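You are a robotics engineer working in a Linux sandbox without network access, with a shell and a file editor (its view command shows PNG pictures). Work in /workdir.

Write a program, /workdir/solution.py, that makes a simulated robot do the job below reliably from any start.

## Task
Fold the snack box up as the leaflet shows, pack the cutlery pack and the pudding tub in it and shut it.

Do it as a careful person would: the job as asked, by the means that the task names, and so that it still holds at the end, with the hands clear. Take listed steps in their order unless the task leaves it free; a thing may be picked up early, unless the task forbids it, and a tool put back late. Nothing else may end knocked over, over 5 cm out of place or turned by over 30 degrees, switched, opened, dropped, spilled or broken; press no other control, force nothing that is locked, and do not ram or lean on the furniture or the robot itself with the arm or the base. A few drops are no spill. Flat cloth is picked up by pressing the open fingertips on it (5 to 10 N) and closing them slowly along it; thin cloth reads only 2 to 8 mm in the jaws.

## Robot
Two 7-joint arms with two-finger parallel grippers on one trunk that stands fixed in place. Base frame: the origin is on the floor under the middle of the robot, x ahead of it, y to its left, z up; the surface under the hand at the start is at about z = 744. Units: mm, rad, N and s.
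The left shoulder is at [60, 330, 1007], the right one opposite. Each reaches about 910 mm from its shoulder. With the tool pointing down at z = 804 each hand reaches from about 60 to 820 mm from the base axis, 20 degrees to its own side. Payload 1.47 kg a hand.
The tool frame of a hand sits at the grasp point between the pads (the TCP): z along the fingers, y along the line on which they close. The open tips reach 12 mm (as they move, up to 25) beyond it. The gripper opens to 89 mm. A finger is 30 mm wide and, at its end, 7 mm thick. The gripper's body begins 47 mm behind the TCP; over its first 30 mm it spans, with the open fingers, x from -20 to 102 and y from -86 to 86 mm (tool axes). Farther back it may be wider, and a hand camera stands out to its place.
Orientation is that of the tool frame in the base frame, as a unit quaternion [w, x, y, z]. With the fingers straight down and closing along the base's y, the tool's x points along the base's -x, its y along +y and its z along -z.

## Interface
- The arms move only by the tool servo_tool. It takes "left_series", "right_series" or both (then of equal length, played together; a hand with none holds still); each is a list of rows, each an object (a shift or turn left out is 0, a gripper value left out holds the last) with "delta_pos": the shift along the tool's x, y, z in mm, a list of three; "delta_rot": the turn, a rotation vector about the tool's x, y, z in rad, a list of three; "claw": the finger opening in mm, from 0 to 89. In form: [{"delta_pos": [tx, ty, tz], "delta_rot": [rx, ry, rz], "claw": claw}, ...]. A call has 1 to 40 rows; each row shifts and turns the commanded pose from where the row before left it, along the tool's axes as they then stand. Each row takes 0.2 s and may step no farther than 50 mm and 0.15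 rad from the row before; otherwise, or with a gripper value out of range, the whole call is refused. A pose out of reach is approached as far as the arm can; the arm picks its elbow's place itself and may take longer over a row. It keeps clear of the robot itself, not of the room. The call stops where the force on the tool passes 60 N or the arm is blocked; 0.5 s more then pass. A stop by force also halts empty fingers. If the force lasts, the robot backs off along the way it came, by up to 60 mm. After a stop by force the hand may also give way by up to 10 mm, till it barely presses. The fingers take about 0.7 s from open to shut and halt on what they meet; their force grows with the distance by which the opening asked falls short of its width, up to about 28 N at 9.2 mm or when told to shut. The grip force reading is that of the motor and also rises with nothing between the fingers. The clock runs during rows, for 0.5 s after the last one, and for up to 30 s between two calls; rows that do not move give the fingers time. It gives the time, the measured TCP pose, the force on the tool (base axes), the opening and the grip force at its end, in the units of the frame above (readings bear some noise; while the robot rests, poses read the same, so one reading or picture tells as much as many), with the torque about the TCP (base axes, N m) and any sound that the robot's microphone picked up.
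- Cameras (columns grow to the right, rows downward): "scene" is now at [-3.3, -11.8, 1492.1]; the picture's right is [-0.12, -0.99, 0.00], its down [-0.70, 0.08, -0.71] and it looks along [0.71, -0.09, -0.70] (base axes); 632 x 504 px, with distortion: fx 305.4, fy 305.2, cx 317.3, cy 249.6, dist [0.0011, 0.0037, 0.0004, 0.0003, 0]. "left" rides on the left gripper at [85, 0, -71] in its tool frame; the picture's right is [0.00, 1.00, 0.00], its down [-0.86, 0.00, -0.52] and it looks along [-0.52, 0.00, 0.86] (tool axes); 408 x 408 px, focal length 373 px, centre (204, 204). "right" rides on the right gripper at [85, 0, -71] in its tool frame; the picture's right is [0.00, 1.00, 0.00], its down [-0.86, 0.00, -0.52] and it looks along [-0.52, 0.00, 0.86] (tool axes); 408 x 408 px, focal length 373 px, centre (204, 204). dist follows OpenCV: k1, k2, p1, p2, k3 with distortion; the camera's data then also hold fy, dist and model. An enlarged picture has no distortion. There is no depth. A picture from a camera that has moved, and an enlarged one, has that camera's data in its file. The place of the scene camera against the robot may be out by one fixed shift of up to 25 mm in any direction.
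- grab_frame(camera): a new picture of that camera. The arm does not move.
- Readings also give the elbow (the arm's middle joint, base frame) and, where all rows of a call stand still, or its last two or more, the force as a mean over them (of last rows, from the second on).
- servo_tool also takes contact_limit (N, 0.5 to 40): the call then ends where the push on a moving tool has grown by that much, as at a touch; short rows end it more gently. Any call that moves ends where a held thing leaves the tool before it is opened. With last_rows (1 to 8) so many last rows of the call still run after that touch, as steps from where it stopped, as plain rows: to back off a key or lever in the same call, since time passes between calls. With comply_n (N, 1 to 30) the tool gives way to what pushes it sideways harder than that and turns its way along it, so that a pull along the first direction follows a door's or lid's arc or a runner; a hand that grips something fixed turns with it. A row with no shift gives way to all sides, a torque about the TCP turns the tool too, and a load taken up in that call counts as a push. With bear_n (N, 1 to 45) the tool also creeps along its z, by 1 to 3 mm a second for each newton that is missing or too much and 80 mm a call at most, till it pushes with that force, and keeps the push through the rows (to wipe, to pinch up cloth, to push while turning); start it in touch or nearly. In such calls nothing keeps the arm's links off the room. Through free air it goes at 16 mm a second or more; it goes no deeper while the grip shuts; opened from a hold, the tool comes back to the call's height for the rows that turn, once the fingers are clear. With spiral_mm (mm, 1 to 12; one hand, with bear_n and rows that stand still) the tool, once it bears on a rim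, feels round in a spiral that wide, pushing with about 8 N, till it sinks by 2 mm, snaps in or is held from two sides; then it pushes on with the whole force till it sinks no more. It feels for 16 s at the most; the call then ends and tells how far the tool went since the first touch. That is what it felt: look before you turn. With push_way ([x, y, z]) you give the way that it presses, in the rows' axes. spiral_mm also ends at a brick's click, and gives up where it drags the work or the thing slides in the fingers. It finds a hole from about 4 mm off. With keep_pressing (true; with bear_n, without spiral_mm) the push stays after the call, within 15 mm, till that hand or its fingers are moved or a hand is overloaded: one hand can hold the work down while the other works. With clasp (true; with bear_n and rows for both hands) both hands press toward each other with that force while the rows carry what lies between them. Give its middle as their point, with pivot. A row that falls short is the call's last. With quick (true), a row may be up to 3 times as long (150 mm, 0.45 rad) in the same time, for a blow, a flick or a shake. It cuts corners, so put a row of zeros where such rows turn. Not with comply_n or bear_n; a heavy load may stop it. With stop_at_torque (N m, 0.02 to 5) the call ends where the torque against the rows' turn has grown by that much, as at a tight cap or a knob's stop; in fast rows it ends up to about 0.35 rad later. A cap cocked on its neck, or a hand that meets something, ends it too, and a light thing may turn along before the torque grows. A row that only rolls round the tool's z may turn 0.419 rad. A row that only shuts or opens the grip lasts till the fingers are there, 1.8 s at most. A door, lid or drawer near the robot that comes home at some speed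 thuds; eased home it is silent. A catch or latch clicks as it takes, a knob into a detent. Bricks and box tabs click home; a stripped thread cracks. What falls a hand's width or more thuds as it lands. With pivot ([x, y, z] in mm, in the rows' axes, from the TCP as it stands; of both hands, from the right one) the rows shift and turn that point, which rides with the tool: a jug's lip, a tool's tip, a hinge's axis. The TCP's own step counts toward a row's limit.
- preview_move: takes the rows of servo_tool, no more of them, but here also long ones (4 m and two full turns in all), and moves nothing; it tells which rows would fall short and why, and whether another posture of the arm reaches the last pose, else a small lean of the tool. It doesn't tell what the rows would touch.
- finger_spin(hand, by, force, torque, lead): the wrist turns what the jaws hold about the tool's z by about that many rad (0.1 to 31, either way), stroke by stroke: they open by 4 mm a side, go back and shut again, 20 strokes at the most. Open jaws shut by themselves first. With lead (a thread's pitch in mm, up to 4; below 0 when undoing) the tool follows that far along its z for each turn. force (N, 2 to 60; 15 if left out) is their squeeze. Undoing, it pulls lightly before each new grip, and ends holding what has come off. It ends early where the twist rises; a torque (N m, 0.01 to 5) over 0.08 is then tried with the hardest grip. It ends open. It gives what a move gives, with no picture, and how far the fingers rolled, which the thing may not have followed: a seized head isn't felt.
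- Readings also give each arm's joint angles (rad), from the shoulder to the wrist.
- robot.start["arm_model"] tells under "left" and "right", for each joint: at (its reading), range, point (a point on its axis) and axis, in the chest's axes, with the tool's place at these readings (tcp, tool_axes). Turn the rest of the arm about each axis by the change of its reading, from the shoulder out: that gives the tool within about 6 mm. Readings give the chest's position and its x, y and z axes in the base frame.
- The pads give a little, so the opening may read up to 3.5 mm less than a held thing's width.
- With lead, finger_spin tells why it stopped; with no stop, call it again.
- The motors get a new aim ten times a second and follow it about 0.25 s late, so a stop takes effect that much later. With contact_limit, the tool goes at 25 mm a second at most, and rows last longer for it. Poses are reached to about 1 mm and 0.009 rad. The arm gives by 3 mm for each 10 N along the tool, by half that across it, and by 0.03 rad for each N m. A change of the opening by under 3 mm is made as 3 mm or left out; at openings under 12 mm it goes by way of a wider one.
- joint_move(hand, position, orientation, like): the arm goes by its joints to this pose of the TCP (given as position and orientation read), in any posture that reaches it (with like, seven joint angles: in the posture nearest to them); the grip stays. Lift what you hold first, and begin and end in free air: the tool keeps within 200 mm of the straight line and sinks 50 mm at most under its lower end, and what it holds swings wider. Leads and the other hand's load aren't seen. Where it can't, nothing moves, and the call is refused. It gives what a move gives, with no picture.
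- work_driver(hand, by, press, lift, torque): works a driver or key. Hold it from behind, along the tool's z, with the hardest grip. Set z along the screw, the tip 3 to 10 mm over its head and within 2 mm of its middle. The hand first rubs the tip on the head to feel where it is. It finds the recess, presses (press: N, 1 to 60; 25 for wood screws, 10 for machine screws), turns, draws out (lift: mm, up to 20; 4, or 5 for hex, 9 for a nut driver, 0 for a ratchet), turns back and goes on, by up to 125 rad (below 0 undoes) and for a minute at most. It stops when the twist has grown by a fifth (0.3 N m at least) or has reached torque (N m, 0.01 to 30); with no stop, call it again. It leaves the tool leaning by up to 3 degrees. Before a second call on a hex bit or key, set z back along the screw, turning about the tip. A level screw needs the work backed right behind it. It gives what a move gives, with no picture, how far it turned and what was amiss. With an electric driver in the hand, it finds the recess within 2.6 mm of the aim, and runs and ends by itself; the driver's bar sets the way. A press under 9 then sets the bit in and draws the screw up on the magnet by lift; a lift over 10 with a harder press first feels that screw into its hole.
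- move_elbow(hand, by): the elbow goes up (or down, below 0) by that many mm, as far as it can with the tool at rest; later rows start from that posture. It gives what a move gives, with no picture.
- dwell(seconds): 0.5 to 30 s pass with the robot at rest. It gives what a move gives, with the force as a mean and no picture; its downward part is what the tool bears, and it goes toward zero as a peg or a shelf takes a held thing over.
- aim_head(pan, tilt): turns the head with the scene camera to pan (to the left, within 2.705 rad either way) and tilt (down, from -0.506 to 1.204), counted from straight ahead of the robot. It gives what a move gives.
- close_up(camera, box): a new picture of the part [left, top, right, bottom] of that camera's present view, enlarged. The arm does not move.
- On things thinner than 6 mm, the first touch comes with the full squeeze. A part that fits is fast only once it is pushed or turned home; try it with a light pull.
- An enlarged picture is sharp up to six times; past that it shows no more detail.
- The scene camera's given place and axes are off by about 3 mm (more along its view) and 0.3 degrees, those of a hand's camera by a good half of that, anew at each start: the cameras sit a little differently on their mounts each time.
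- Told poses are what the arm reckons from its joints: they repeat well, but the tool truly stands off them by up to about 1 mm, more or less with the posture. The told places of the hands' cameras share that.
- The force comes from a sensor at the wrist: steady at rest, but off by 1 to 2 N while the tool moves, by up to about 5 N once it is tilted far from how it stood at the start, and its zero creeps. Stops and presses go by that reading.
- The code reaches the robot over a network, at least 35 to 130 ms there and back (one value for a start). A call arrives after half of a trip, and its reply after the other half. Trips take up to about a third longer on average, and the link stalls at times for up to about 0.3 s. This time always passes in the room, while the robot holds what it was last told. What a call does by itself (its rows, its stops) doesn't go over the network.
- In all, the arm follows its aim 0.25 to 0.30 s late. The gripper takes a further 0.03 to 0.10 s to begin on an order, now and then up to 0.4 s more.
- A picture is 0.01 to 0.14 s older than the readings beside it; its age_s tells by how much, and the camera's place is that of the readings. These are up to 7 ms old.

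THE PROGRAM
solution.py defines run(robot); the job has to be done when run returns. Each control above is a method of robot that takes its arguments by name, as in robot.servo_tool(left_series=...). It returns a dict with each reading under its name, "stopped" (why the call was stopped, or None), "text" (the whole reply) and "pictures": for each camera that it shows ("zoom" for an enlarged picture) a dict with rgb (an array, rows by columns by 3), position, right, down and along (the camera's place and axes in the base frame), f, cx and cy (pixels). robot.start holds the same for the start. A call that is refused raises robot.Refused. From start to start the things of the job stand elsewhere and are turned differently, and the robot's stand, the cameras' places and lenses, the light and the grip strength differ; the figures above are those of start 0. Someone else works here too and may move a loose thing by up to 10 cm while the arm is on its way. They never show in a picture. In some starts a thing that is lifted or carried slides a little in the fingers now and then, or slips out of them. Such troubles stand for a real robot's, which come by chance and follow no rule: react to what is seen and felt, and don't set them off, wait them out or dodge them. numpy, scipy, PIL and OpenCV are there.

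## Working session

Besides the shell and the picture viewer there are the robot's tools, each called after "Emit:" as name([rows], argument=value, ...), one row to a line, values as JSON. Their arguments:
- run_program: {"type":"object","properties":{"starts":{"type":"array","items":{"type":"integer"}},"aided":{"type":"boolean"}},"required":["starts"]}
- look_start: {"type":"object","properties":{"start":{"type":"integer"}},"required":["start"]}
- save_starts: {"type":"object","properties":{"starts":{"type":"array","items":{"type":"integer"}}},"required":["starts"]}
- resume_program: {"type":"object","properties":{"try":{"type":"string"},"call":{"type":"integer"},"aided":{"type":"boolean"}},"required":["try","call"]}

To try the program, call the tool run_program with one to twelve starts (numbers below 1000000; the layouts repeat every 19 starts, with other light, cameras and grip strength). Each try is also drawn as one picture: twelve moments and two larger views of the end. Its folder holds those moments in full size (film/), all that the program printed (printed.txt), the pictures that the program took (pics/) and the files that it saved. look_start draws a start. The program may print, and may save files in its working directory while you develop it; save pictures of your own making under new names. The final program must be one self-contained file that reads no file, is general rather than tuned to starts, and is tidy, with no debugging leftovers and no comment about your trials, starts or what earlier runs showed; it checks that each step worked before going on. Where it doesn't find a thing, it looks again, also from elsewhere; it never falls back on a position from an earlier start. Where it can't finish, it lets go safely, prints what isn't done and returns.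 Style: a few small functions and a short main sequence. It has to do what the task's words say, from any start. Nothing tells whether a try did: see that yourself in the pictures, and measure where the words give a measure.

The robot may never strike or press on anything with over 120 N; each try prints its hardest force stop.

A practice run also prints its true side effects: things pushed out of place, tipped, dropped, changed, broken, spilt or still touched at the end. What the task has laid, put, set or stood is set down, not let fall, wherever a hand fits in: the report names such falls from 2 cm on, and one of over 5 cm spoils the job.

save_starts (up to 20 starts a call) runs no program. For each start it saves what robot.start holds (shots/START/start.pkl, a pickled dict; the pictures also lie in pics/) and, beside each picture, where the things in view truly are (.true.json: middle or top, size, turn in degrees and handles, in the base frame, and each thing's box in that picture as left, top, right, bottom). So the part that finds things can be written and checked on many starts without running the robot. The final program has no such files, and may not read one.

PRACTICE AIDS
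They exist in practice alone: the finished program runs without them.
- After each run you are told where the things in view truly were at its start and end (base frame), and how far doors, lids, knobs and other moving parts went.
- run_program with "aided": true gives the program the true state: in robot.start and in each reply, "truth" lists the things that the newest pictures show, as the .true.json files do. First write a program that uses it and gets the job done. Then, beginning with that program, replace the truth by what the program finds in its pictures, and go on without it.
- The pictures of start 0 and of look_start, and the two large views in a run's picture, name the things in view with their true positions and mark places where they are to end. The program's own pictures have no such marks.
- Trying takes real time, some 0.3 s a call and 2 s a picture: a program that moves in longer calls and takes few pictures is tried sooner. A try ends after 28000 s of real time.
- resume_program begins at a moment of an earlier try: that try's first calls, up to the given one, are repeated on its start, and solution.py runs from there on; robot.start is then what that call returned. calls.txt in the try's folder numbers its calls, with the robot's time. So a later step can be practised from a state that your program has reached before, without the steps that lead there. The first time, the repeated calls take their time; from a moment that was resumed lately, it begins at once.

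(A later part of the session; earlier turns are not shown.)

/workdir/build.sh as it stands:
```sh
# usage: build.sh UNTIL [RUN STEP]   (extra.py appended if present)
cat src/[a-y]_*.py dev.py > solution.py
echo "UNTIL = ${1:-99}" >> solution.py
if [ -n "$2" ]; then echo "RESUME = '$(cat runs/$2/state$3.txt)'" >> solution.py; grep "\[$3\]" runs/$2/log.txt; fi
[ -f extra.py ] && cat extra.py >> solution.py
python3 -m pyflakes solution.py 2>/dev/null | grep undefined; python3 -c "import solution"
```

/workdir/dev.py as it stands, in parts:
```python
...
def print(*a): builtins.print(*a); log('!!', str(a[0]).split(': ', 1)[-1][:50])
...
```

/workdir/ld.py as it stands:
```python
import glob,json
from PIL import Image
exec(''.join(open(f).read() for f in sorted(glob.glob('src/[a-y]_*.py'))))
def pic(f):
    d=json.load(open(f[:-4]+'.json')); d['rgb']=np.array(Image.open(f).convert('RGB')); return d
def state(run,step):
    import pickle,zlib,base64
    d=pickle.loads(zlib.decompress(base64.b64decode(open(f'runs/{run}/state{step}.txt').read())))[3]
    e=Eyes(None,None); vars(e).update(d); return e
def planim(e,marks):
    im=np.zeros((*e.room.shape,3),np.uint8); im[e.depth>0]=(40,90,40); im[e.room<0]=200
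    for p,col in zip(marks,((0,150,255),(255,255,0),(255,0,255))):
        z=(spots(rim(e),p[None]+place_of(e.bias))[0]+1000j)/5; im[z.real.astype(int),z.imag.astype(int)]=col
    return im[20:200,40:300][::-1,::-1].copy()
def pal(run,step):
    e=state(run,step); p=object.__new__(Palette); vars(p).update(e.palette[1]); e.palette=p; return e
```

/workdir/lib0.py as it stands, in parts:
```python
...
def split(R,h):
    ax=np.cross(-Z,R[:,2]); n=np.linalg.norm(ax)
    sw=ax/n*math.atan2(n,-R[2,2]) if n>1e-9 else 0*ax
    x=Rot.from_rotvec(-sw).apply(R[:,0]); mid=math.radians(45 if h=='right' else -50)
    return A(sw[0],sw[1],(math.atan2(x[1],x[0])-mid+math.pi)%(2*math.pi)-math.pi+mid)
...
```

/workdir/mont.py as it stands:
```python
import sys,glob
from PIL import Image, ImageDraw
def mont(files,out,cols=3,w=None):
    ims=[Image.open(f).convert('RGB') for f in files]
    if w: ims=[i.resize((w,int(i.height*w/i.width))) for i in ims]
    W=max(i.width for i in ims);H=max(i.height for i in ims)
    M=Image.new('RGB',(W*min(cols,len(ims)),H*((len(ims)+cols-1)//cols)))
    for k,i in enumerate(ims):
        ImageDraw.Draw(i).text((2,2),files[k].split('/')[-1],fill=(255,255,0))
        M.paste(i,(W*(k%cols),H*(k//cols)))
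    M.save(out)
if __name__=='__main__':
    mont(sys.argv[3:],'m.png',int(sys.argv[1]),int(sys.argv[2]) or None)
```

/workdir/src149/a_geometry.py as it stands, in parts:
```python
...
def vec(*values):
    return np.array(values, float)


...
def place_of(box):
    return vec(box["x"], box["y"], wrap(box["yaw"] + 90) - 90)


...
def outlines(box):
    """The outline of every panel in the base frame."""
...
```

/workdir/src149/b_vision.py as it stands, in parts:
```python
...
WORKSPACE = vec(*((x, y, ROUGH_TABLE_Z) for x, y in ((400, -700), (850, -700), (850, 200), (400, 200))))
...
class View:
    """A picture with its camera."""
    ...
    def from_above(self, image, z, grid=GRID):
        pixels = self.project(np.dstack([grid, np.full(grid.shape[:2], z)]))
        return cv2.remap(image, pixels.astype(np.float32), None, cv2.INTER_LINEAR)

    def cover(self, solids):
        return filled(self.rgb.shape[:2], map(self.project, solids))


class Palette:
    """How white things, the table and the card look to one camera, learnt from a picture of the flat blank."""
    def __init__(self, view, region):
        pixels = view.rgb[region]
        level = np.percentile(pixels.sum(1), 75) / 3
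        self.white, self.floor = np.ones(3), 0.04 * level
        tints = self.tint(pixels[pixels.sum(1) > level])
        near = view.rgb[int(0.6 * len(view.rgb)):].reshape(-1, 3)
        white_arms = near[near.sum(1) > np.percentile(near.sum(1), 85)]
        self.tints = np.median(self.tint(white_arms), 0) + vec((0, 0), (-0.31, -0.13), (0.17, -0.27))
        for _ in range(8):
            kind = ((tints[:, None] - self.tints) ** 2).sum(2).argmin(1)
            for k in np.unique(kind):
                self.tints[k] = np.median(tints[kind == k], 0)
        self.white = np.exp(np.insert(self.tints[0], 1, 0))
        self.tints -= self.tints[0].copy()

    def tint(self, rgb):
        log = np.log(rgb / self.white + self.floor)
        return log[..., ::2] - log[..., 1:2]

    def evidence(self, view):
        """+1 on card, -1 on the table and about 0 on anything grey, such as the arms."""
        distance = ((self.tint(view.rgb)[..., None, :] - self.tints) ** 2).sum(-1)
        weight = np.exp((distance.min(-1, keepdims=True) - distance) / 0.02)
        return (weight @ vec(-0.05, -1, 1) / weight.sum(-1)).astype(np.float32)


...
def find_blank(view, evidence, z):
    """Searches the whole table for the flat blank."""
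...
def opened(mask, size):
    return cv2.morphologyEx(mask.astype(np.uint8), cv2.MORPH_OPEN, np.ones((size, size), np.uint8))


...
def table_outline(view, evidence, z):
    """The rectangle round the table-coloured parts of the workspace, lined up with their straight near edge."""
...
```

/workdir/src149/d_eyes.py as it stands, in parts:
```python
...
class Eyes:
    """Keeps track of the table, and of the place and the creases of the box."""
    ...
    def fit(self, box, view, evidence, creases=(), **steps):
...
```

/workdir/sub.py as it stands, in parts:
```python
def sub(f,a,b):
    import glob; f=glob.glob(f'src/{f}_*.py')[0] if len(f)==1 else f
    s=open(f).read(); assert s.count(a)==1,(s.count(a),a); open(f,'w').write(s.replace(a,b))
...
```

View /workdir/m.png

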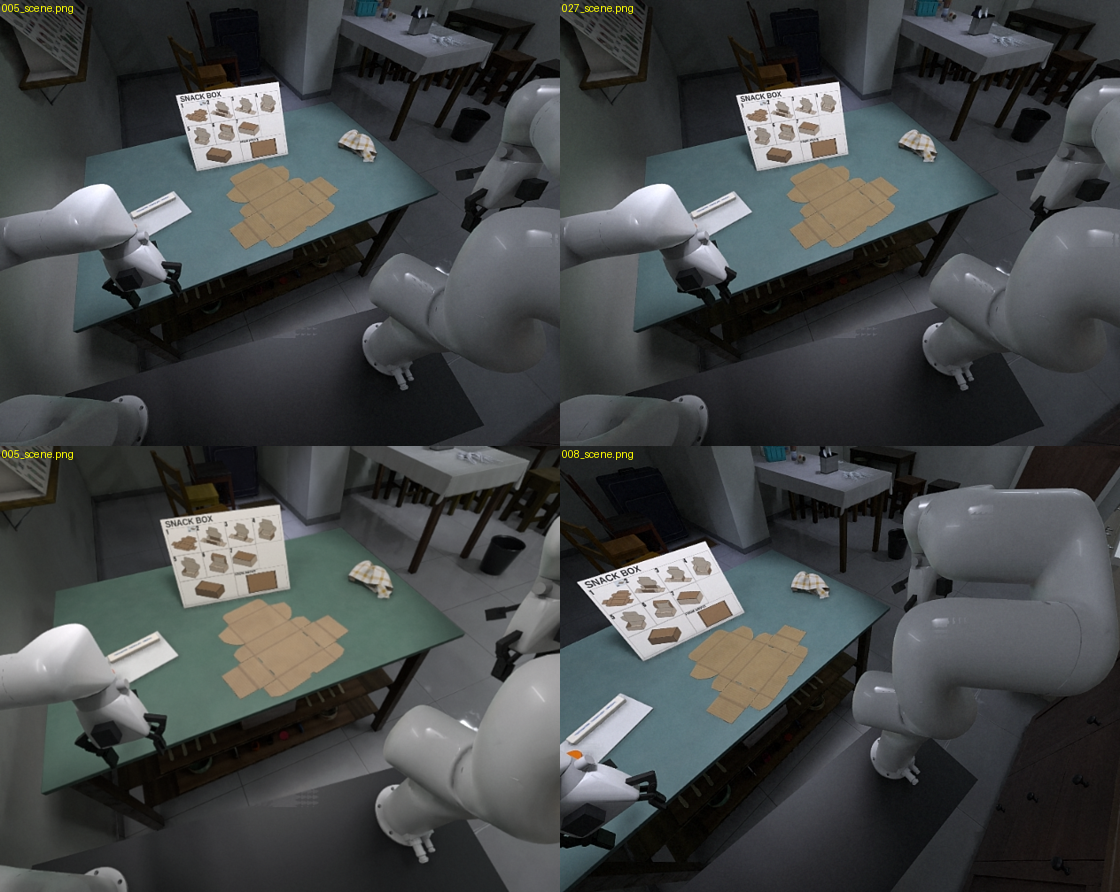

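```bash
cd /workdir && cat > t30.py <<'E'
from ld import *
import re,os
seen={}
for d in sorted(glob.glob('runs/1[2-5]*_start*')):
    s=int(d.split('start')[1]); f=d+'/pics/005_scene.png'
    if os.path.exists(f): seen[s]=f
for s,f in sorted(seen.items()):
    v=View(pic(f)); p=Palette(v,v.cover([WORKSPACE])>0)
    print(s,np.log(p.white)[::2].round(2),p.tints[1].round(2),p.tints[2].round(2))
E
python3 t30.py; ls shots | wc -l; ls shots | tr '\n' ' '
```

```text
15 [-0.1  -0.01] [-0.23 -0.08] [ 0.21 -0.27]
28 [-0.09 -0.1 ] [-0.39 -0.21] [ 0.17 -0.25]
36 [ 0.13 -0.13] [-0.36 -0.12] [ 0.21 -0.32]
39 [-0.   -0.14] [-0.35 -0.12] [ 0.15 -0.24]
42 [-0.12 -0.15] [-0.4  -0.19] [ 0.18 -0.25]
52 [-0.02  0.02] [-0.2  -0.11] [ 0.17 -0.23]
63 [-0.04 -0.06] [-0.38 -0.17] [ 0.15 -0.21]
67 [-0.09  0.06] [-0.35 -0.08] [ 0.13 -0.2 ]
78 [-0.01 -0.1 ] [-0.35 -0.27] [ 0.12 -0.21]
79 [-0.01  0.01] [-0.22 -0.03] [ 0.17 -0.24]
80 [ 0.02 -0.05] [-0.36 -0.23] [ 0.18 -0.13]
81 [-0.06 -0.02] [-0.32 -0.06] [ 0.2  -0.28]
83 [0.05 0.03] [-0.3  -0.02] [ 0.15 -0.19]
84 [-0.01 -0.07] [-0.21 -0.04] [ 0.24 -0.29]
85 [ 0.03 -0.03] [-0.34 -0.12] [ 0.19 -0.18]
87 [-0.04 -0.  ] [-0.33 -0.16] [ 0.21 -0.24]
88 [-0.04 -0.01] [-0.31  0.02] [ 0.18 -0.25]
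89 [-0.03  0.  ] [-0.23 -0.01] [ 0.19 -0.25]
93 [ 0.1  -0.02] [-0.38 -0.13] [ 0.12 -0.27]
95 [ 0.03 -0.03] [-0.41 -0.04] [ 0.16 -0.29]
96 [-0.06 -0.06] [-0.38 -0.1 ] [ 0.2  -0.26]
98 [ 0.05 -0.06] [-0.36 -0.16] [ 0.15 -0.23]
101 [ 0.   -0.02] [-0.31 -0.11] [ 0.17 -0.17]
104 [ 0.01 -0.01] [-0.35 -0.03] [ 0.19 -0.18]
105 [-0.05 -0.04] [-0.43 -0.28] [ 0.17 -0.33]
106 [ 0.01 -0.09] [-0.21 -0.12] [ 0.18 -0.16]
109 [-0.07  0.03] [-0.28 -0.07] [ 0.2  -0.27]
110 [-0.04 -0.04] [-0.27 -0.06] [ 0.2  -0.22]
111 [-0.06  0.04] [-0.36 -0.19] [ 0.16 -0.26]
113 [-0.02 -0.04] [-0.31 -0.23] [ 0.21 -0.24]
200 [0.06 0.01] [-0.31 -0.01] [ 0.16 -0.24]
201 [ 0.01 -0.01] [-0.23 -0.01] [ 0.15 -0.24]
202 [ 0.02 -0.08] [-0.31 -0.05] [ 0.16 -0.14]
203 [-0.09  0.04] [-0.39 -0.19] [ 0.16 -0.27]
204 [-0.23  0.02] [-0.33 -0.04] [ 0.27 -0.23]
205 [0.04 0.05] [-0.31 -0.18] [ 0.19 -0.33]
206 [-0.07  0.02] [-0.31 -0.21] [ 0.18 -0.25]
207 [-0.05 -0.  ] [-0.29 -0.04] [ 0.18 -0.25]
208 [0.03 0.02] [-0.28 -0.19] [ 0.16 -0.3 ]
209 [ 0.06 -0.04] [-0.38 -0.14] [ 0.17 -0.33]
210 [-0.04 -0.01] [-0.38 -0.02] [ 0.17 -0.18]
211 [-0.09 -0.07] [-0.31 -0.06] [ 0.18 -0.19]
212 [ 0.02 -0.08] [-0.4 -0.1] [ 0.16 -0.3 ]
213 [-0.12 -0.03] [-0.24 -0.15] [ 0.16 -0.16]
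214 [-0.03 -0.09] [-0.21 -0.05] [ 0.15 -0.2 ]
215 [-0.03 -0.09] [-0.24 -0.07] [ 0.15 -0.3 ]
216 [-0.   -0.04] [-0.3  -0.04] [ 0.18 -0.23]
217 [-0.13  0.05] [-0.36 -0.25] [ 0.2  -0.27]
218 [ 0.03 -0.11] [-0.25  0.05] [ 0.18 -0.24]
219 [-0.09 -0.07] [-0.36 -0.21] [ 0.22 -0.23]
220 [-0.04 -0.03] [-0.24 -0.07] [ 0.15 -0.23]
221 [-0.05  0.04] [-0.24 -0.08] [ 0.18 -0.19]
222 [-0.08 -0.05] [-0.34 -0.14] [ 0.15 -0.16]
223 [-0.2   0.06] [-0.03 -0.  ] [ 0.34 -0.3 ]
224 [-0.05 -0.11] [-0.24 -0.06] [ 0.2  -0.35]
225 [-0.03 -0.01] [-0.33 -0.02] [ 0.16 -0.24]
226 [-0.08 -0.09] [-0.25 -0.15] [ 0.2  -0.28]
227 [-0.08 -0.12] [-0.35 -0.21] [ 0.21 -0.25]
228 [-0.01  0.02] [-0.28 -0.2 ] [ 0.24 -0.19]
38
0 1 10 11 12 13 14 15 16 17 18 19 2 20 21 22 23 24 25 26 27 28 29 3 30 31 32 33 34 35 36 37 4 5 6 7 8 9 
```

```bash
cd /workdir && cat > t31.py <<'E'
from ld import *
import re,os
seen={}
for d in sorted(glob.glob('runs/1[2-5]*_start*')):
    s=int(d.split('start')[1]); f=d+'/pics/005_scene.png'
    if os.path.exists(f): seen[s]=f
for s,f in sorted(seen.items()):
    view=View(pic(f)); region=view.cover([WORKSPACE])>0; p=Palette(view,region); w=np.log(p.white)[::2]; old=p.tints+w
    pixels = view.rgb[region]; level = np.percentile(pixels.sum(1), 75) / 3
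    p.white=np.ones(3); tints = p.tint(pixels[pixels.sum(1) > level])
    near = view.rgb[int(0.6 * len(view.rgb)):].reshape(-1, 3)
    w0=np.median(p.tint(near[near.sum(1) > np.percentile(near.sum(1), 85)]),0)
    T=w0+vec((0, 0), (-0.31, -0.13), (0.17, -0.27))
    for i in range(8):
        kind = ((tints[:, None] - T) ** 2).sum(2).argmin(1)
        for k in np.unique(kind): T[k] = np.median(tints[kind == k], 0)
        T[0]=np.clip(T[0],w0-.04,w0+.04)
    d=np.abs(T-old).max()
    print(s,(w-w0).round(2), *((T[0]-w0).round(2),(T[1]-T[0]).round(2),(T[2]-T[0]).round(2),(np.bincount(kind)/len(kind)).round(2),'\n') if d>.02 else (),end=' ')
E
python3 t31.py
```

```text
15 [-0.07 -0.03] [-0.04 -0.03] [-0.27 -0.08] [ 0.17 -0.27] [0.15 0.45 0.41] 
 28 [ 0.   -0.06] [ 0.   -0.04] [-0.39 -0.23] [ 0.16 -0.27] [0.08 0.58 0.34] 
 36 [ 0.01 -0.01] 39 [-0.01 -0.06] 42 [ 0.01 -0.03] 52 [-0.01  0.02] 63 [ 0.02 -0.06] [ 0.02 -0.04] [-0.38 -0.2 ] [ 0.15 -0.23] [0.12 0.55 0.34] 
 67 [ 0.01 -0.03] 78 [ 0.01 -0.01] 79 [-0.01 -0.02] 80 [ 0.03 -0.05] 81 [-0.02 -0.03] 83 [ 0.02 -0.03] 84 [-0.09 -0.03] [-0.04 -0.03] [-0.26 -0.04] [ 0.19 -0.29] [0.08 0.55 0.38] 
 85 [-0.   -0.05] 87 [-0.02 -0.04] 88 [ 0.02 -0.02] 89 [-0.   -0.03] 93 [ 0.02 -0.02] 95 [ 0.01 -0.01] 96 [-0.02 -0.06] 98 [-0.01 -0.  ] 101 [ 0.01 -0.04] 104 [ 0.02 -0.  ] 105 [ 0.01 -0.03] 106 [-0.02 -0.06] [-0.02 -0.04] [-0.21 -0.14] [ 0.18 -0.19] [0.33 0.49 0.18] 
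 109 [-0.02 -0.03] 110 [-0.  0.] 111 [ 0.   -0.02] 113 [ 0.01 -0.  ] 200 [ 0.01 -0.01] 201 [-0.02 -0.05] 202 [0.01 0.  ] 203 [ 0.   -0.01] 204 [-0.09 -0.02] [-0.04 -0.02] [-0.38 -0.04] [ 0.21 -0.23] [0.07 0.61 0.32] 
 205 [-0.04  0.04] 206 [ 0.   -0.02] 207 [ 0.02 -0.04] 208 [ 0.   -0.03] 209 [ 0.02 -0.02] 210 [-0.   -0.04] 211 [-0.01 -0.07] [-0.01 -0.04] [-0.31 -0.09] [ 0.18 -0.22] [0.07 0.58 0.35] 
 212 [-0.02 -0.02] 213 [ 0.01 -0.02] 214 [ 0.   -0.01] 215 [-0.01 -0.06] 216 [ 0.02 -0.02] 217 [-0.02  0.04] 218 [ 0.02 -0.05] 219 [-0.01 -0.01] 220 [ 0.01 -0.02] 221 [ 0.01 -0.02] 222 [-0.01 -0.02] 223 [-0.17  0.  ] [-0.01  0.  ] [-0.18  0.  ] [ 0.19 -0.3 ] [0.07 0.6  0.33] 
 224 [-0.05  0.  ] 225 [ 0.01 -0.02] 226 [-0.   -0.01] 227 [-0.03 -0.02] 228 [ 0.01 -0.01] 
```

```bash
cd /workdir && python3 - <<'E'
from sub import *
sub('b','''        white_arms = near[near.sum(1) > np.percentile(near.sum(1), 85)]
        self.tints = np.median(self.tint(white_arms), 0) + vec((0, 0), (-0.31, -0.13), (0.17, -0.27))
''','''        white_arms = np.median(self.tint(near[near.sum(1) > np.percentile(near.sum(1), 85)]), 0)
        self.tints = white_arms + vec((0, 0), (-0.29, -0.12), (0.17, -0.27))
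''')
sub('b','''                self.tints[k] = np.median(tints[kind == k], 0)
''','''                self.tints[k] = np.median(tints[kind == k], 0)
            self.tints[0] = np.clip(self.tints[0], white_arms - (0.03, 0.06), white_arms + (0.03, 0.06))
''')
E
cat > t32.py <<'E'
from ld import *
import os
seen={}
for d in sorted(glob.glob('runs/1[2-5]*_start*')):
    s=int(d.split('start')[1]); f=d+'/pics/005_scene.png'
    if os.path.exists(f): seen[s]=f
def go(view):
    p=Palette(view,view.cover([WORKSPACE])>0); ev=p.evidence(view); t=table_outline(view,ev,744); ev=ev*view.cover([t])
    b=Eyes(None,None).fit(find_blank(view,ev,744),view,ev)
    taken=opened(view.from_above(view.cover([t])&(ev>-.5),744),5).sum()
    return p,ev,t,b,cv2.mean(ev, view.cover(outlines(b).values()))[0],taken
for s,f in sorted(seen.items()):
    if s<205: continue
    view=View(pic(f)); p,ev,t,b,q,tk=go(view); o=f'{s} {p.tints[1].round(2)} q{q:.2f}'
    for goal in ((-.15,.03),(-.15,-.1)):
        v=View(pic(f)); m=np.clip((-ev-.05)/.8,0,1)[...,None]; v.rgb=(v.rgb*np.exp(m*np.insert((vec(*goal)-p.tints[1])*1.05,1,0))).astype(np.float32)
        try: p2,_,t2,b2,q2,tk2=go(v); o+=f' | {p2.tints[1].round(2)} t{np.abs(t2-t).max():.0f} b{np.abs(place_of(b2)-place_of(b)).max():.1f} k{tk2/tk:.2f}'
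        except Exception as e: o+=' | FAIL'
    print(o)
E
python3 t32.py; cat src/e_placing.py
```

```text
205 [-0.33 -0.18] q0.98 | [-0.15  0.03] t8 b2.2 k1.05 | [-0.15 -0.1 ] t7 b0.0 k0.95
206 [-0.31 -0.21] q0.97 | [-0.15  0.03] t13 b0.0 k1.03 | [-0.15 -0.1 ] t13 b0.0 k0.98
207 [-0.29 -0.04] q0.95 | [-0.15  0.03] t11 b0.0 k1.05 | [-0.15 -0.1 ] t8 b0.8 k0.97
208 [-0.28 -0.19] q0.98 | [-0.15  0.03] t30 b1.2 k1.03 | [-0.15 -0.1 ] t5 b1.2 k1.00
209 [-0.38 -0.14] q0.98 | [-0.15  0.03] t9 b1.0 k1.01 | [-0.15 -0.1 ] t12 b0.2 k0.93
210 [-0.38 -0.02] q0.87 | [-0.15  0.02] t17 b0.5 k0.94 | [-0.15 -0.1 ] t14 b0.0 k0.98
211 [-0.31 -0.07] q0.94 | [-0.13  0.02] t13 b0.0 k1.04 | [-0.16 -0.11] t9 b0.0 k0.97
212 [-0.4 -0.1] q0.95 | [-0.15  0.03] t15 b0.5 k0.99 | [-0.15 -0.1 ] t11 b0.0 k0.93
213 [-0.24 -0.15] q0.89 | [-0.15  0.03] t23 b1.8 k1.02 | [-0.15 -0.1 ] t31 b1.8 k1.06
214 [-0.21 -0.05] q0.93 | [-0.15  0.03] t5 b0.0 k1.02 | [-0.15 -0.1 ] t6 b1.2 k1.00
215 [-0.24 -0.07] q0.94 | [-0.15  0.03] t16 b2.5 k1.02 | [-0.16 -0.1 ] t1 b0.8 k0.99
216 [-0.3  -0.04] q0.94 | [-0.15  0.03] t249 b1.0 k1.05 | [-0.15 -0.11] t10 b0.2 k0.98
217 [-0.36 -0.25] q0.96 | [-0.15  0.03] t25 b1.0 k1.03 | [-0.15 -0.09] t9 b0.2 k0.96
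218 [-0.25  0.05] q0.93 | [-0.15  0.03] t259 b0.0 k1.02 | [-0.15 -0.09] t13 b2.0 k1.00
219 [-0.36 -0.21] q0.98 | [-0.15  0.02] t12 b0.8 k0.98 | [-0.15 -0.1 ] t21 b0.0 k0.94
220 [-0.24 -0.07] q0.70 | [-0.15  0.03] t249 b4.0 k1.07 | [-0.15 -0.1 ] t4 b0.2 k1.00
221 [-0.24 -0.08] q0.91 | [-0.15  0.03] t9 b0.5 k1.02 | [-0.15 -0.1 ] t4 b0.2 k1.01
222 [-0.34 -0.14] q0.89 | [-0.15  0.03] t17 b2.2 k1.00 | [-0.15 -0.1 ] t10 b1.5 k0.95
223 [-0.18  0.  ] q0.98 | [-0.15  0.03] t2 b1.5 k1.00 | [-0.15 -0.09] t7 b0.2 k0.98
224 [-0.26 -0.06] q0.99 | [-0.15  0.03] t13 b0.2 k1.04 | [-0.15 -0.1 ] t7 b2.5 k0.96
225 [-0.33 -0.02] q0.95 | [-0.15  0.03] t12 b0.0 k1.02 | [-0.15 -0.1 ] t10 b1.0 k0.96
226 [-0.25 -0.15] q0.97 | [-0.15  0.03] t8 b0.8 k1.04 | [-0.15 -0.1 ] t4 b0.0 k1.02
227 [-0.35 -0.21] q0.97 | [-0.15  0.02] t8 b0.8 k1.03 | [-0.15 -0.09] t13 b0.0 k0.96
228 [-0.28 -0.2 ] q0.98 | [-0.15  0.03] t48 b0.8 k1.03 | [-0.15 -0.09] t9 b0.8 k1.00


# ---------------------------------------------------------------- laying the blank out

AHEAD = box_frame(flat_blank(400, -165, ROUGH_TABLE_Z, -90))
ASIDE = {RIGHT: tip_at((200, -560, 1000), out=20, front=5, camera=0, claw=30),
         LEFT: tip_at((275, 205, 870), out=20, front=-5, camera=0, claw=30)}
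TOUCH, CENTROID = 15, vec((0, 65))
NOTCHES = vec((165, 70, 1), (165, -70, -1), (133, 131, 0))  # u, v and the way along v in which a notch is open


def clear_view(arms):
    for side in SIDES:
        arms.take_posture(side, ASIDE[side])


def survey(arms, eyes):
    clear_view(arms)
    for pan in (-0.25, -0.7, 0.2):
        arms.call("aim_head", pan=pan, tilt=0.9)
        if eyes.survey(ROUGH_TABLE_Z):
            return
    raise Setback("the blank is not in view")


def spots(points, places):
    """Points of the box frame for each of many places (x, y, yaw), as complex numbers."""
    return places[:, :2] @ [[1], [1j]] + np.exp(1j * np.radians(places[:, 2:])) * (points[:, :2] @ [1, 1j])


def sample(eyes, plan, points, places):
    """The values of a map of the table under the points, for each place."""
    cells = (spots(points, places + place_of(eyes.bias)) - complex(*GRID[0, 0])) / CELL
    return map_coordinates(plan, [cells.real, cells.imag], order=1, mode="nearest")


def rim(eyes):
    """Points along the edges of all panels as they now stand, in the box frame."""
    shapes = outlines({**eyes.box, **dict.fromkeys(PLACE, 0)}).values()
    return np.vstack([np.linspace(a, b, 6) for shape in shapes for a, b in zip(shape, np.roll(shape, 1, 0))])


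def clearance(eyes):
    """How far each point of the blank's rim now is from other things."""
    return sample(eyes, eyes.room, rim(eyes), place_of(eyes.box)[None])[0]


def excess(value):
    return np.maximum(value, 0)


def clash(eyes, points, places, margin=35):
    """A penalty for lying close to other things or too far over the table's edge."""
    room = sample(eyes, eyes.room, points, places).min(1)
    depth = sample(eyes, eyes.depth, PANELS["base"].outline, places).min(1)
    return 3 * excess(8 - room) + excess(margin - room) ** 2 / 60 + 3 * excess(10 - depth)


def distance_to(shoulder, points):
    return np.abs(points - complex(*shoulder[:2]))


def strain(poses, places):
    """A penalty for wrists that would be too far from their shoulders or too near the robot."""
    cost = 0
    for side, pose in poses:
        u, v, z = drawn_back(pose, WRIST).p
        wrist = spots(vec((side * u, v)), places)[:, 0]
        own, other = distance_to(SHOULDER[side], wrist), distance_to(SHOULDER[-side], wrist)
        reach = np.hypot(own, ROUGH_TABLE_Z + z - SHOULDER[side][2])
        cost += sum(excess(value) ** 2 for value in (reach - 685, 215 - own, 240 - other, 165 - wrist.real)) / 60
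    return cost


def jut(eyes, places):
    """How far the front wall juts out over the table's edge where it is lifted."""
    return -sample(eyes, eyes.depth, vec((-70, -120)), places)[:, 0]


def edge_strain(places):
    return strain(((LEFT, at_front_wall(0, 70, 8, 22)), (RIGHT, BASE_HOLD)), places)


def at_edge(eyes, places):
    """The cost of places for raising the front wall.

    Parts of the blank that touch another thing are moved as little as possible, as it may ride along.
    """
    points, gaps = rim(eyes), clearance(eyes)
    travel = np.abs(spots(points, places) - spots(points, place_of(eyes.box)[None]))
    return (0.02 * np.abs(places[:, 1] + 170) + 0.1 * np.abs(places[:, 2] + 98) + (jut(eyes, places) - 30) ** 2 / 20
            + 0.02 * travel.mean(1) + 0.12 * (travel * (gaps < TOUCH)).max(1)
            + edge_strain(places) + clash(eyes, points[gaps > 30], places))


def in_reach(eyes, places):
    """The cost of places for the folds that are still to come."""
    either_hand = ON_WALL, PINCH, BACK_EAR_PATH[0], front_grip(8), at_side_wall(50, 48)
    poses = [(RIGHT, lid_grip(80)), *itertools.product(SIDES, either_hand)]
    if eyes.box["back"]:
        poses += [(LEFT, berth_of(TUB, TUB_PITCH))]
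    else:
        poses += [(LEFT, BACK_HOLD), (RIGHT, under_wing(9)), (RIGHT, lid_grip(62))]
    depth = sample(eyes, eyes.depth, vec((-100, -CREASE), (100, -CREASE), (-204, 30), (-440, 170)), places).min(1)
    swung_wrist = spots(drawn_back(lid_grip(152), WRIST).p[None], places)[:, 0]
    return (0.03 * np.linalg.norm(places[:, :2] - (510, -170), axis=1) + 0.3 * np.abs(places[:, 2] + 98)
            + excess(60 - depth) ** 2 / 60 + excess(200 - distance_to(SHOULDER[RIGHT], swung_wrist)) ** 2 / 25
            + strain(poses, places) + clash(eyes, rim(eyes), places, 45))


def route(eyes, goal):
    """Closely spaced places that lead the blank to the goal, bent away from other things like an elastic band."""
    start = place_of(eyes.box)
    places = np.linspace(start, goal, 1 + math.ceil(np.abs((goal - start) / (25, 25, 7)).max()))
    swerves = vec(*itertools.product(range(-20, 21, 2), range(-20, 21, 2), [0]))
    free_rim = rim(eyes)[clearance(eyes) > 30]
    for _, k in itertools.product(range(15), range(1, len(places) - 1)):
        options = (places[k - 1] + places[k + 1]) / 2 + swerves
        places[k] = options[(clash(eyes, free_rim, options, 45) + (swerves ** 2).sum(1) / 12).argmin()]
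    travel = np.append(0, np.linalg.norm(np.diff(places, axis=0) * (1, 1, 3), axis=1).cumsum())
    marks = np.linspace(0, travel[-1], 2 + int(travel[-1] / 4))
    return np.column_stack([np.interp(marks, travel, column) for column in places.T])


def lean_to_reach(distance):
    return math.degrees(math.asin(np.clip((distance - 695) / 235, 0, 0.7)))


def fingertip_track(side, track, z):
    """Base-frame poses of the closed fingers along a track on the table, leaning toward the shoulder.

    Lest card wedge under them, they lean less on a track toward the shoulder, and trail on a near one away from it.
    """
    def pose(point, lean):
        return turned(tip_at(point, lean, spot=(-15 * np.sign(lean), 0)), point, Z, bearing(SHOULDER[side] - point))

    reach = distance_to(SHOULDER[side], np.array(track))
    inward = (reach[0] - reach[-1]) / (1 + abs(track[-1] - track[0]))
    usual = np.interp(inward, (0.2, 0.6), (30, 18))
    leans = np.interp(reach, (400, 600, 690 + 4 * usual, 860), (12, usual, usual, 45))
    if inward < -0.45 and reach.max() < 590:
        leans[:] = -14
    return [pose(vec(point.real, point.imag, z), lean) for point, lean in zip(track, leans)]


def feel_table(arms, eyes):
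    """Finds the table's height by touching the blank, then measures the blank again at that height."""
    arms.frame, track = AHEAD, spots(vec((0, 0)), place_of(eyes.box)[None])[0]
    pose = arms.to_box(RIGHT, *fingertip_track(RIGHT, track, eyes.box["z"] + CARD))
    arms.approach(RIGHT, shifted(pose, z=130), shifted(pose, z=26))
    require(arms.feel_way(RIGHT, shifted(pose, z=-28), step=1.5), "the table was not felt")
    z = eyes.box["z"] + arms.pose(RIGHT).p[2] - pose.p[2]
    arms.move(RIGHT, shifted(pose, z=140))
    arms.take_posture(RIGHT, ASIDE[RIGHT])
    eyes.survey(z)
    calibrate(arms, eyes)


def lag(pair, places):
    """How far the fingertips would have to pull toward the open ends of their notches, where they slip out."""
    moves = np.diff(spots(CENTROID, places)[:, 0]) / np.exp(1j * np.radians(places[1:, 2]))
    lever = np.where(moves.real < 0, *pair[:, 1]) - CENTROID[0, 1]
    twist = 120 * np.radians(np.diff(places[:, 2])) + moves.real * lever / 165
    return sum(excess((moves.imag + side * twist) * notch[2]).sum() for side, notch in zip(SIDES, pair))


def choose_notches(eyes, places):
    """The least cost of pushing the blank through the places, and the notch in its rim for each hand."""
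    def cost(side, notch):
        track, depth = spots(notch, places), sample(eyes, eyes.depth, notch, places)
        own, other = distance_to(SHOULDER[side], track), distance_to(SHOULDER[-side], track)
        return (38 * (notch[0, 2] == 0) + excess(own.max() - 780) ** 2 / 200 + 10 * excess(own.max() - 860)
                + excess(350 - own.min()) + 2 * excess(330 - other.min())
                + 10 * excess(15 - depth[0, 0]) + 3 * excess(10 - depth.min())
                + 4 * excess(40 - sample(eyes, eyes.room, notch, places).min()))

    pairs = [vec(right, left * (-1, 1, 1)) for right, left in itertools.product(NOTCHES, repeat=2)]
    costs = [sum(map(cost, SIDES, pair[:, None])) + 2.5 * lag(pair, places) + 25 * (pair[:, 2].prod() < 0)
             + excess(150 - np.diff(spots(pair, places)).imag.min()) for pair in pairs]
    return min(costs), pairs[np.argmin(costs)]


def next_stop(eyes, goal):
    """The goal, or a place to change notches at if no pair of them serves well all the way."""
    def effort(*stops):
        legs = [np.linspace(a, b, 8) for a, b in zip((start, *stops), stops)]
        return sum(60 + choose_notches(eyes, leg)[0] + clash(eyes, free_rim, leg[-1:], 60)[0] for leg in legs)

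    start, free_rim, shifts = place_of(eyes.box), rim(eyes)[clearance(eyes) > 30], range(-80, 81, 40)
    stops = (start + share * (goal - start) + (x, y, 0) for share in (0.1, 0.3, 0.6) for x in shifts for y in shifts)
    return min([(goal,), *((stop, goal) for stop in stops)], key=lambda way: effort(*way))[0]


def drag(arms, eyes, places):
    """Slides the blank through the places, caged between two fingertips on the table, for as long as it follows."""
    arms.frame, series = AHEAD, {}
    for side, track in zip(SIDES, spots(choose_notches(eyes, places)[1], places).T):
        overrun = track[-1] + vec(4, 7, 10) * np.exp(1j * np.angle(track[-1] - track[-2]))
        poses = fingertip_track(side, np.append(track, overrun), eyes.box["z"])
        arms.take_posture(side, shifted(poses[0], z=140))
        arms.press(side, arms.to_box(side, poses[0]), 11)
        series[side] = [shifted(pose, z=arms.aim[side].p[2] - poses[0].p[2]) for pose in poses]
    for done in range(0, len(series[RIGHT]), 12):
        stopped = arms.play({side: series[side][done:done + 12] for side in SIDES})
        require(not stopped, stopped)
        expected = places[:done + 12][-1]
        eyes.box.update(zip(PLACE, expected))
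        if (np.abs(place_of(eyes.look()) - expected) > (28, 28, 11)).any():
            break
    arms.play({side: [shifted(arms.aim[side], z=z) for z in (6, 15, 50, 95, 140)] for side in SIDES})
    clear_view(arms)
    eyes.look()


def overview(arms, eyes):
    clear_view(arms)
    eyes.look()
    eyes.map_table()


def best_place(eyes, cost):
    places = vec(*itertools.product(range(280, 641, 6), range(-460, 21, 15), range(-120, -69, 5)))
    return places[cost(eyes, places).argmin()]


def slide_to_edge(arms, eyes):
    """Drags the flat blank until its front wall juts out over the table's edge."""
    overview(arms, eyes)
    if clearance(eyes).min() < TOUCH and not eyes.as_found:
        eyes.as_found = place_of(eyes.box), search_table(arms, eyes, TUB)[0]
    goal = best_place(eyes, at_edge)
    for drags in itertools.count():
        here = place_of(eyes.box)[None]
        at_ease = edge_strain(here) < edge_strain(goal[None]) + 5 + 10 * drags ** 2
        if at_ease and 17 < jut(eyes, here) < 70 and (np.abs(goal - here) < (40, 40, 10)).all():
            return get_ready(arms, eyes)
        require(drags < 6, "the blank does not follow the fingers")
        drag(arms, eyes, route(eyes, next_stop(eyes, goal)))


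def get_ready(arms, eyes):
    calibrate(arms, eyes)
    arms.frame = box_frame(eyes.box)
    for side in SIDES:
        arms.rest(side)


def calibrate(arms, eyes):
    """Measures the scene camera's error against a hand camera, whose own error cancels between opposite views."""
    arms.frame, fits = box_frame({**eyes.box, "yaw": -90}), []
    for camera in (180, 0):
        arms.approach(RIGHT, tip_at((115 * cos(camera), 30, 250), camera=camera, claw=89))
        fits.append(eyes.fit(eyes.box, *eyes.hand_evidence(RIGHT)))
    arms.take_posture(RIGHT, ASIDE[RIGHT])
    require(np.abs(place_of(fits[0]) - place_of(fits[1])).max() < 15, "the blank moved while it was measured")
    seen = eyes.fit(eyes.biased(eyes.box, 1), *eyes.scene_evidence(), size=0.03)
    seen.update(zip("xyz", eyes.scene.position + (box_frame(seen)[0] - eyes.scene.position) / seen["size"]))
    eyes.box.update({key: (fits[0][key] + fits[1][key]) / 2 for key in PLACE})
    eyes.bias = {key: seen[key] - eyes.box[key] for key in eyes.bias}
```

```bash
cd /workdir && sed -i 's/for goal in ((-.15,.03),(-.15,-.1))/for goal in ((-.18,.04),(-.18,0))/; s/^    print(o)/    import re; print(o) if "FAIL" in o or re.search(r" t\\d\\d\\d",o) else 0/; s/if s<205: continue/pass/' t32.py && python3 t32.py; sed -n 1,135p src/f_tray.py; ls runs/150_start224/pics | grep -v json | tr '\n' ' ' | cut -c1-900
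```

```text
84 [-0.27 -0.04] q0.95 | [-0.18  0.04] t167 b0.5 k1.02 | [-0.18  0.01] t3 b0.5 k1.02
104 [-0.35 -0.03] q0.90 | [-0.17  0.04] t336 b0.0 k1.01 | [-0.18  0.  ] t13 b0.0 k0.98
216 [-0.3  -0.04] q0.94 | [-0.18  0.04] t201 b1.0 k1.04 | [-0.18  0.  ] t11 b0.2 k1.03


# ---------------------------------------------------------------- folding the tray

def front_grip(lean):
    return turned(tip_at((42, -CREASE, 20), out=30), (0, -CREASE, 0), X, lean)


def take_front_wall(arms, side, lean):
    grip = front_grip(lean)
    arms.approach(side, shifted(grip, u=30, v=-10, z=130, claw=40), shifted(grip, z=60, claw=40))
    arms.move(side, shifted(grip, claw=40), step=15)
    require(0.8 < arms.grip(side, 0) < 5, "the front wall is not in the jaws")


def free_front_wall(arms, side):
    arms.grip(side, 26)
    arms.park(side, shifted(front_grip(3), z=55, claw=26), shifted(front_grip(3), u=30, v=-15, z=130, claw=26))


def hold_board(arms, eyes):
    """Holds the board down with the left hand, on the bare part between the pack and the tub."""
    (middle, direction), (tub, _) = (search_table(arms, eyes, thing) for thing in (PACK, TUB))
    across = rot(Z, direction) @ Y
    x, y, _ = middle + 55 * np.sign((tub - middle) @ across) * across
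    pose, = fingertip_track(LEFT, [complex(x, y)], eyes.box["z"] + BOARD)
    arms.take_posture(LEFT, shifted(pose, z=140))
    arms.press(LEFT, arms.to_box(LEFT, pose), 4)


def towing_lean(arms):
    """The lean of the grip on the front wall that keeps the wrist far enough from the shoulder."""
    wrist = drawn_back(arms.to_base(RIGHT, front_grip(6)), WRIST).p
    return np.interp(np.linalg.norm((wrist - SHOULDER[RIGHT])[:2]), (175, 235), (-8, 6))


def tow(arms, eyes, goal=None):
    """Slides the blank by its standing front wall to the goal, or to where both hands can work on it best."""
    grips = []
    arms.park(RIGHT)
    take_front_wall(arms, RIGHT, towing_lean(arms))
    for place in route(eyes, best_place(eyes, in_reach) if goal is None else goal)[::-3][::-1]:
        eyes.box.update(zip(PLACE, place))
        arms.frame = box_frame(eyes.box)
        grips.append(arms.to_base(RIGHT, front_grip(towing_lean(arms))))
    arms.move(RIGHT, *(arms.to_box(RIGHT, grip) for grip in grips), step=15, turn=4)
    free_front_wall(arms, RIGHT)
    require(np.abs(place_of(eyes.box) - place_of(eyes.look())).max() < 15, "the blank did not follow the hand")


def return_board(arms, eyes, blank_place, tub_place):
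    """Slides the blank back to where it lay, if the board with the tub has ridden along on it."""
    if np.linalg.norm(search_table(arms, eyes, TUB)[0] - tub_place) > 25:
        tow(arms, eyes, blank_place)
        overview(arms, eyes)
    eyes.as_found = None


def bring_in_reach(arms, eyes):
    """Tows the blank to where it is folded, holding the board down if that lies on it."""
    overview(arms, eyes)
    pinned = clearance(eyes).min() < TOUCH
    if pinned and eyes.as_found:
        return_board(arms, eyes, *eyes.as_found)
    if pinned:
        hold_board(arms, eyes)
    tow(arms, eyes)
    if pinned:
        arms.lift_off(LEFT)
    clear_view(arms)
    eyes.look()
    get_ready(arms, eyes)


def at_front_wall(angle, radius, lean, past=0):
    """The side of the closed fingers against the front wall, with the tips reaching past that point."""
    point = 70, -CREASE - radius * cos(angle), radius * sin(angle)
    return drawn_back(tip_at(point, 18, lean, camera=90, spot=(15, 0)), -past)


def spread_hold(u, v, turn):
    """Both fingertips wide apart on the card, so that it can neither slide nor swivel."""
    return turned(tip_at((u, v, CARD), out=38, claw=74, spot=(-15, 0)), (u, v, 0), Z, turn)


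BASE_HOLD = spread_hold(0, 68, 12)


def fold_front_wall(arms, eyes):
    """Lifts the front wall where it juts out over the table's edge, and bends it well past upright."""
    bend = [at_front_wall(*point) for point in (
        (35, 55, 12, 17), (55, 51, 15, 8), (80, 45, 18), (100, 45, 20), (120, 45, 22), (135, 45, 24), (149, 45, 25))]
    if eyes.box["front"] < 30:
        slide_to_edge(arms, eyes)
        lift = [at_front_wall(*point) for point in (
            (0, 70, 8, 22), (0, 56.5, 8, 22), (10, 56.5, 9, 21), (22, 56, 10, 20))]
    else:
        lift = [shifted(bend[0], v=-22)]
    arms.press(RIGHT, BASE_HOLD, 15)
    arms.approach(LEFT, shifted(lift[0], u=40, z=110), shifted(lift[0], z=40))
    arms.move(LEFT, *lift, *bend, step=6)
    arms.wait(10)
    arms.move(LEFT, *bend[:1:-1], at_front_wall(65, 45, 16), step=8)
    arms.park(LEFT, at_front_wall(70, 110, 12))
    arms.lift_off(RIGHT)
    slip = np.abs(place_of(eyes.box) - place_of(eyes.look("front")))
    require(eyes.box["front"] > 70 and (slip < (14, 14, 7)).all(), "the front wall was not bent far enough")
    eyes.settle(84, "front")


BACK_HOLD = tip_at((135, 92, CARD), out=48, front=-10, spot=(-15, 0))


def start_back_wall(arms, eyes):
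    """Breaks the back crease by swinging the base up while the back wall is held down."""
    if eyes.look("base")["base"] < 15:
        take_front_wall(arms, RIGHT, 6)
        arms.press(LEFT, BACK_HOLD, 9)
        swing = [turned(front_grip(6 + 0.4 * angle), (0, CREASE, 0), X, -angle) for angle in range(0, 81, 10)]
        arms.move(RIGHT, *swing, step=20)
        arms.wait(3)
        arms.move(RIGHT, *swing[:2:-1], step=20)
        arms.grip(RIGHT, 30)
        arms.park(RIGHT, drawn_back(swing[3], 80, claw=30))
        arms.lift_off(LEFT)
    require(eyes.look("base")["base"] > 15, "the back crease has sprung flat")


def under_wing(angle, outward=0):
    """The closed fingers behind the root of the right wing when the back wall stands at that angle."""
    u, front, radius = (np.interp(angle, (50, 80, 115), row)
                        for row in ((106, 103, 101), (0, -17, -8), (140, 135, 122)))
    return tip_at((u + outward, CREASE + radius * cos(angle), radius * sin(angle)), 55, front)


000_left.png 000_right.png 000_scene.png 005_scene.png 006_scene.png 012_scene.png 013_scene.png 015_right.png 018_right.png 020_zoom.png 024_zoom.png 025_scene.png 044_zoom.png 045_zoom.png 048_zoom.png 050_zoom.png 055_zoom.png 058_right.png 061_right.png 063_zoom.png 089_zoom.png 092_zoom.png 093_scene.png 105_zoom.png 109_zoom.png 127_zoom.png 131_zoom.png 132_scene.png 143_zoom.png 147_zoom.png 165_zoom.png 168_zoom.png 169_scene.png 180_zoom.png 183_zoom.png 201_zoom.png 204_zoom.png 205_scene.png 216_zoom.png 219_zoom.png 236_zoom.png 239_zoom.png 240_scene.png 251_zoom.png 254_zoom.png 258_right.png 260_right.png 263_zoom.png 266_zoom.png 284_zoom.png 301_zoom.png 317_zoom.png 328_zoom.png 354_zoom.png 379_zoom.png 390_zoom.png 416_zoom.png 445_zoom.png 446_zoom.png 449_zoom.png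 450_zoom.png 451_zoom.png 452_zoom.png 453_zoom.png 454_zoom.png 455_zoom.png 456_zoom.png 457_zoom.pn
```

```bash
cd /workdir && P=runs/150_start224/pics; python3 mont.py 3 400 $P/025_scene.png $P/093_scene.png $P/132_scene.png $P/169_scene.png $P/205_scene.png $P/240_scene.png; sed -n '76,112p' runs/150_start224/calls.txt | tr '\n' ';' | cut -c1-1500
```

```text
76 143.8 s servo_tool;77 145.4 s joint_move;78 149.4 s servo_tool;79 151.0 s servo_tool;80 152.2 s servo_tool;81 156.6 s servo_tool;82 158.0 s servo_tool;83 162.4 s servo_tool;84 164.1 s joint_move;85 164.1 s close_up;86 166.5 s joint_move;87 167.3 s joint_move;88 167.3 s close_up;89 172.4 s servo_tool;90 173.2 s servo_tool;91 173.9 s servo_tool;92 174.7 s servo_tool;93 175.7 s servo_tool;94 176.5 s servo_tool;95 177.5 s servo_tool;96 178.5 s servo_tool;97 180.7 s servo_tool;98 181.8 s move_elbow;99 185.4 s servo_tool;100 186.6 s joint_move;101 187.5 s move_elbow;102 190.2 s servo_tool;103 192.2 s joint_move;104 192.2 s close_up;105 194.7 s joint_move;106 196.9 s joint_move;107 197.0 s close_up;108 197.2 s grab_frame;109 200.7 s servo_tool;110 202.4 s joint_move;111 206.4 s servo_tool;112 207.9 s servo_tool;
```

View /workdir/m.png

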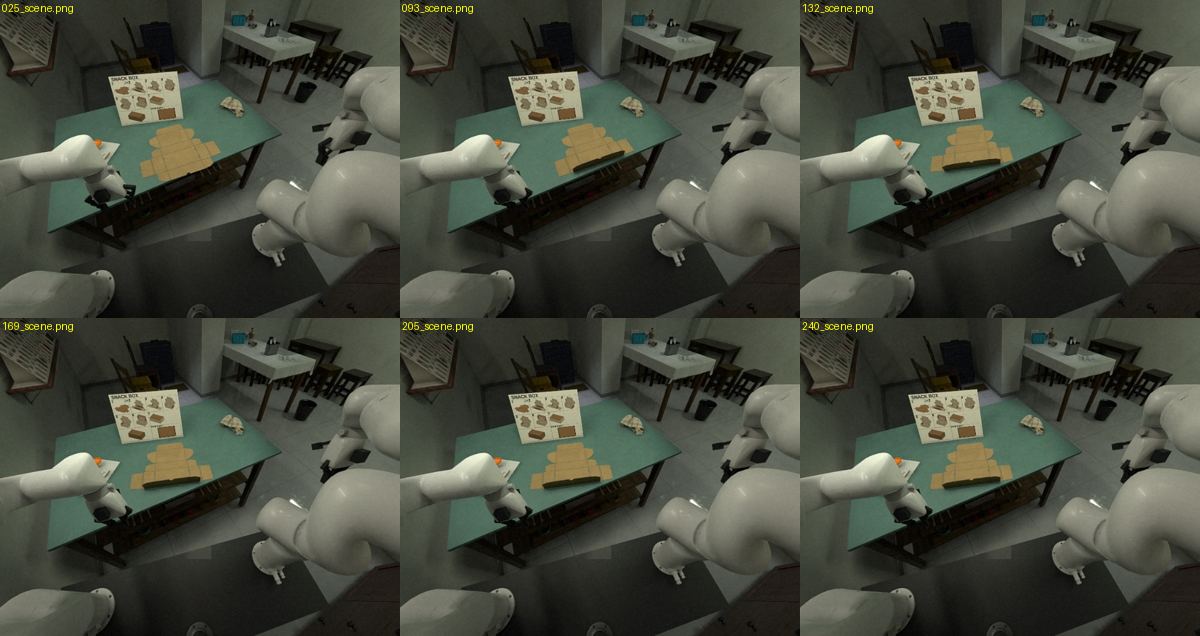

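```bash
cd /workdir && ls extra.py; sh build.sh 4; tail -1 solution.py
```

```text
UNTIL = 4ls: cannot access 'extra.py': No such file or directory
```

Emit:
run_program(starts=[224], aided=true)

```text
start 224: the program ran to its end; ended at 391 s after 232 calls; force stops 0; side effects: none; picture: runs/151_start224/film.png
truly, at the start (base frame, mm): snack box middle [568.0, -64.0, 751.0], turned -82.0 degrees; cutlery pack middle [631.0, 383.0, 766.0], turned -27.0 degrees; snack box inside top [572.0, -63.0, 752.0], turned -82.0 degrees; pudding tub middle [767.0, 402.0, 776.0], turned -115.0 degrees; snack box front wall middle [479.0, -76.0, 751.0], turned to 0.0 degrees (shut 90.0, open 0.0); snack box right front ear middle [497.0, -199.0, 751.0], turned to -0.0 degrees (shut 90.0, open 0.0); snack box right outer wall middle [586.0, -194.0, 751.0], turned to 0.0 degrees (shut 90.0, open 0.0); snack box right wall top middle [590.0, -227.0, 751.0], turned to 0.0 degrees (shut 90.0, open 0.0); snack box left front ear middle [464.0, 48.0, 751.0], turned to -0.0 degrees (shut 90.0, open 0.0); snack box right inner wall middle [595.0, -260.0, 751.0], turned to 0.0 degrees (shut 90.0, open 0.0); snack box back wall middle [656.0, -52.0, 751.0], turned to -0.0 degrees (shut 90.0, open 0.0); snack box left outer wall middle [550.0, 67.0, 751.0], turned to -0.0 degrees (shut 90.0, open 0.0); snack box right back ear middle [672.0, -175.0, 751.0], turned to 0.0 degrees (shut 90.0, open 0.0); snack box left wall top middle [545.0, 100.0, 751.0], turned to 0.0 degrees (shut 90.0, open 0.0); snack box left back ear middle [638.0, 71.0, 751.0], turned to 0.0 degrees (shut 90.0, open 0.0); snack box left inner wall middle [541.0, 133.0, 751.0],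 turned to 0.0 degrees (shut 90.0, open 0.0)
truly, at the end (base frame, mm): snack box middle [574.0, -10.0, 751.0], turned -95.0 degrees; cutlery pack middle [631.0, 383.0, 766.0], turned -27.0 degrees; snack box inside top [577.0, -10.0, 752.0], turned -95.0 degrees; pudding tub middle [767.0, 402.0, 776.0], turned -115.0 degrees; snack box right inner wall middle [557.0, -207.0, 751.0], turned to -0.0 degrees (shut 90.0, open 0.0); snack box left inner wall middle [591.0, 188.0, 751.0], turned to 0.0 degrees (shut 90.0, open 0.0); snack box left front ear middle [522.0, 120.0, 780.0], turned to -1.1 degrees (shut 90.0, open 0.0); snack box right wall top middle [559.0, -174.0, 751.0], turned to -0.0 degrees (shut 90.0, open 0.0); snack box right front ear middle [500.0, -128.0, 780.0], turned to -1.1 degrees (shut 90.0, open 0.0); snack box left wall top middle [588.0, 155.0, 751.0], turned to 0.0 degrees (shut 90.0, open 0.0); snack box right outer wall middle [562.0, -141.0, 751.0], turned to 0.0 degrees (shut 90.0, open 0.0); snack box left outer wall middle [585.0, 122.0, 751.0], turned to 0.1 degrees (shut 90.0, open 0.0); white kitchen board middle [679.0, 404.0, 754.0], turned -115.0 degrees; snack box right back ear middle [650.0, -141.0, 751.0], turned to 0.0 degrees (shut 90.0, open 0.0); snack box left back ear middle [672.0, 107.0, 751.0], turned to 0.1 degrees (shut 90.0, open 0.0); snack box right lid wing middle [742.0, -141.0, 751.0], turned to 0.1 degrees (shut 90.0, open 0.0)
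truly, parts that move: snack box front wall turns from 90 (shut) to 0 (open) degrees: 0 at the start, 0 to 139.9 on the way, 83 at the end; snack box right front ear turns from 90 (shut) to 0 (open) degrees: -0 at the start, -4.6 to -0 on the way, -1.1 at the end; snack box right outer wall turns from 90 (shut) to 0 (open) degrees: 0 at the start, 0 to 0 on the way, 0 at the end; snack box right wall top turns from 90 (shut) to 0 (open) degrees: 0 at the start, 0 to 0 on the way, -0 at the end; snack box left front ear turns from 90 (shut) to 0 (open) degrees: -0 at the start, -4.6 to -0 on the way, -1.1 at the end; snack box right inner wall turns from 90 (shut) to 0 (open) degrees: 0 at the start, 0 to 0 on the way, -0 at the end; snack box back wall turns from 90 (shut) to 0 (open) degrees: -0 at the start, -0 to -0 on the way, -0 at the end; snack box left outer wall turns from 90 (shut) to 0 (open) degrees: -0 at the start, -0 to 0.1 on the way, 0.1 at the end
Trying to slide the blank within easy reach: the right hand fell short.
Trying to slide the blank within easy reach: the right hand fell short.
Trying to slide the blank within easy reach: the right hand fell short.
Trying to slide the blank within easy reach: the right hand fell short.
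Trying to slide the blank within easy reach: the right hand fell short.
```

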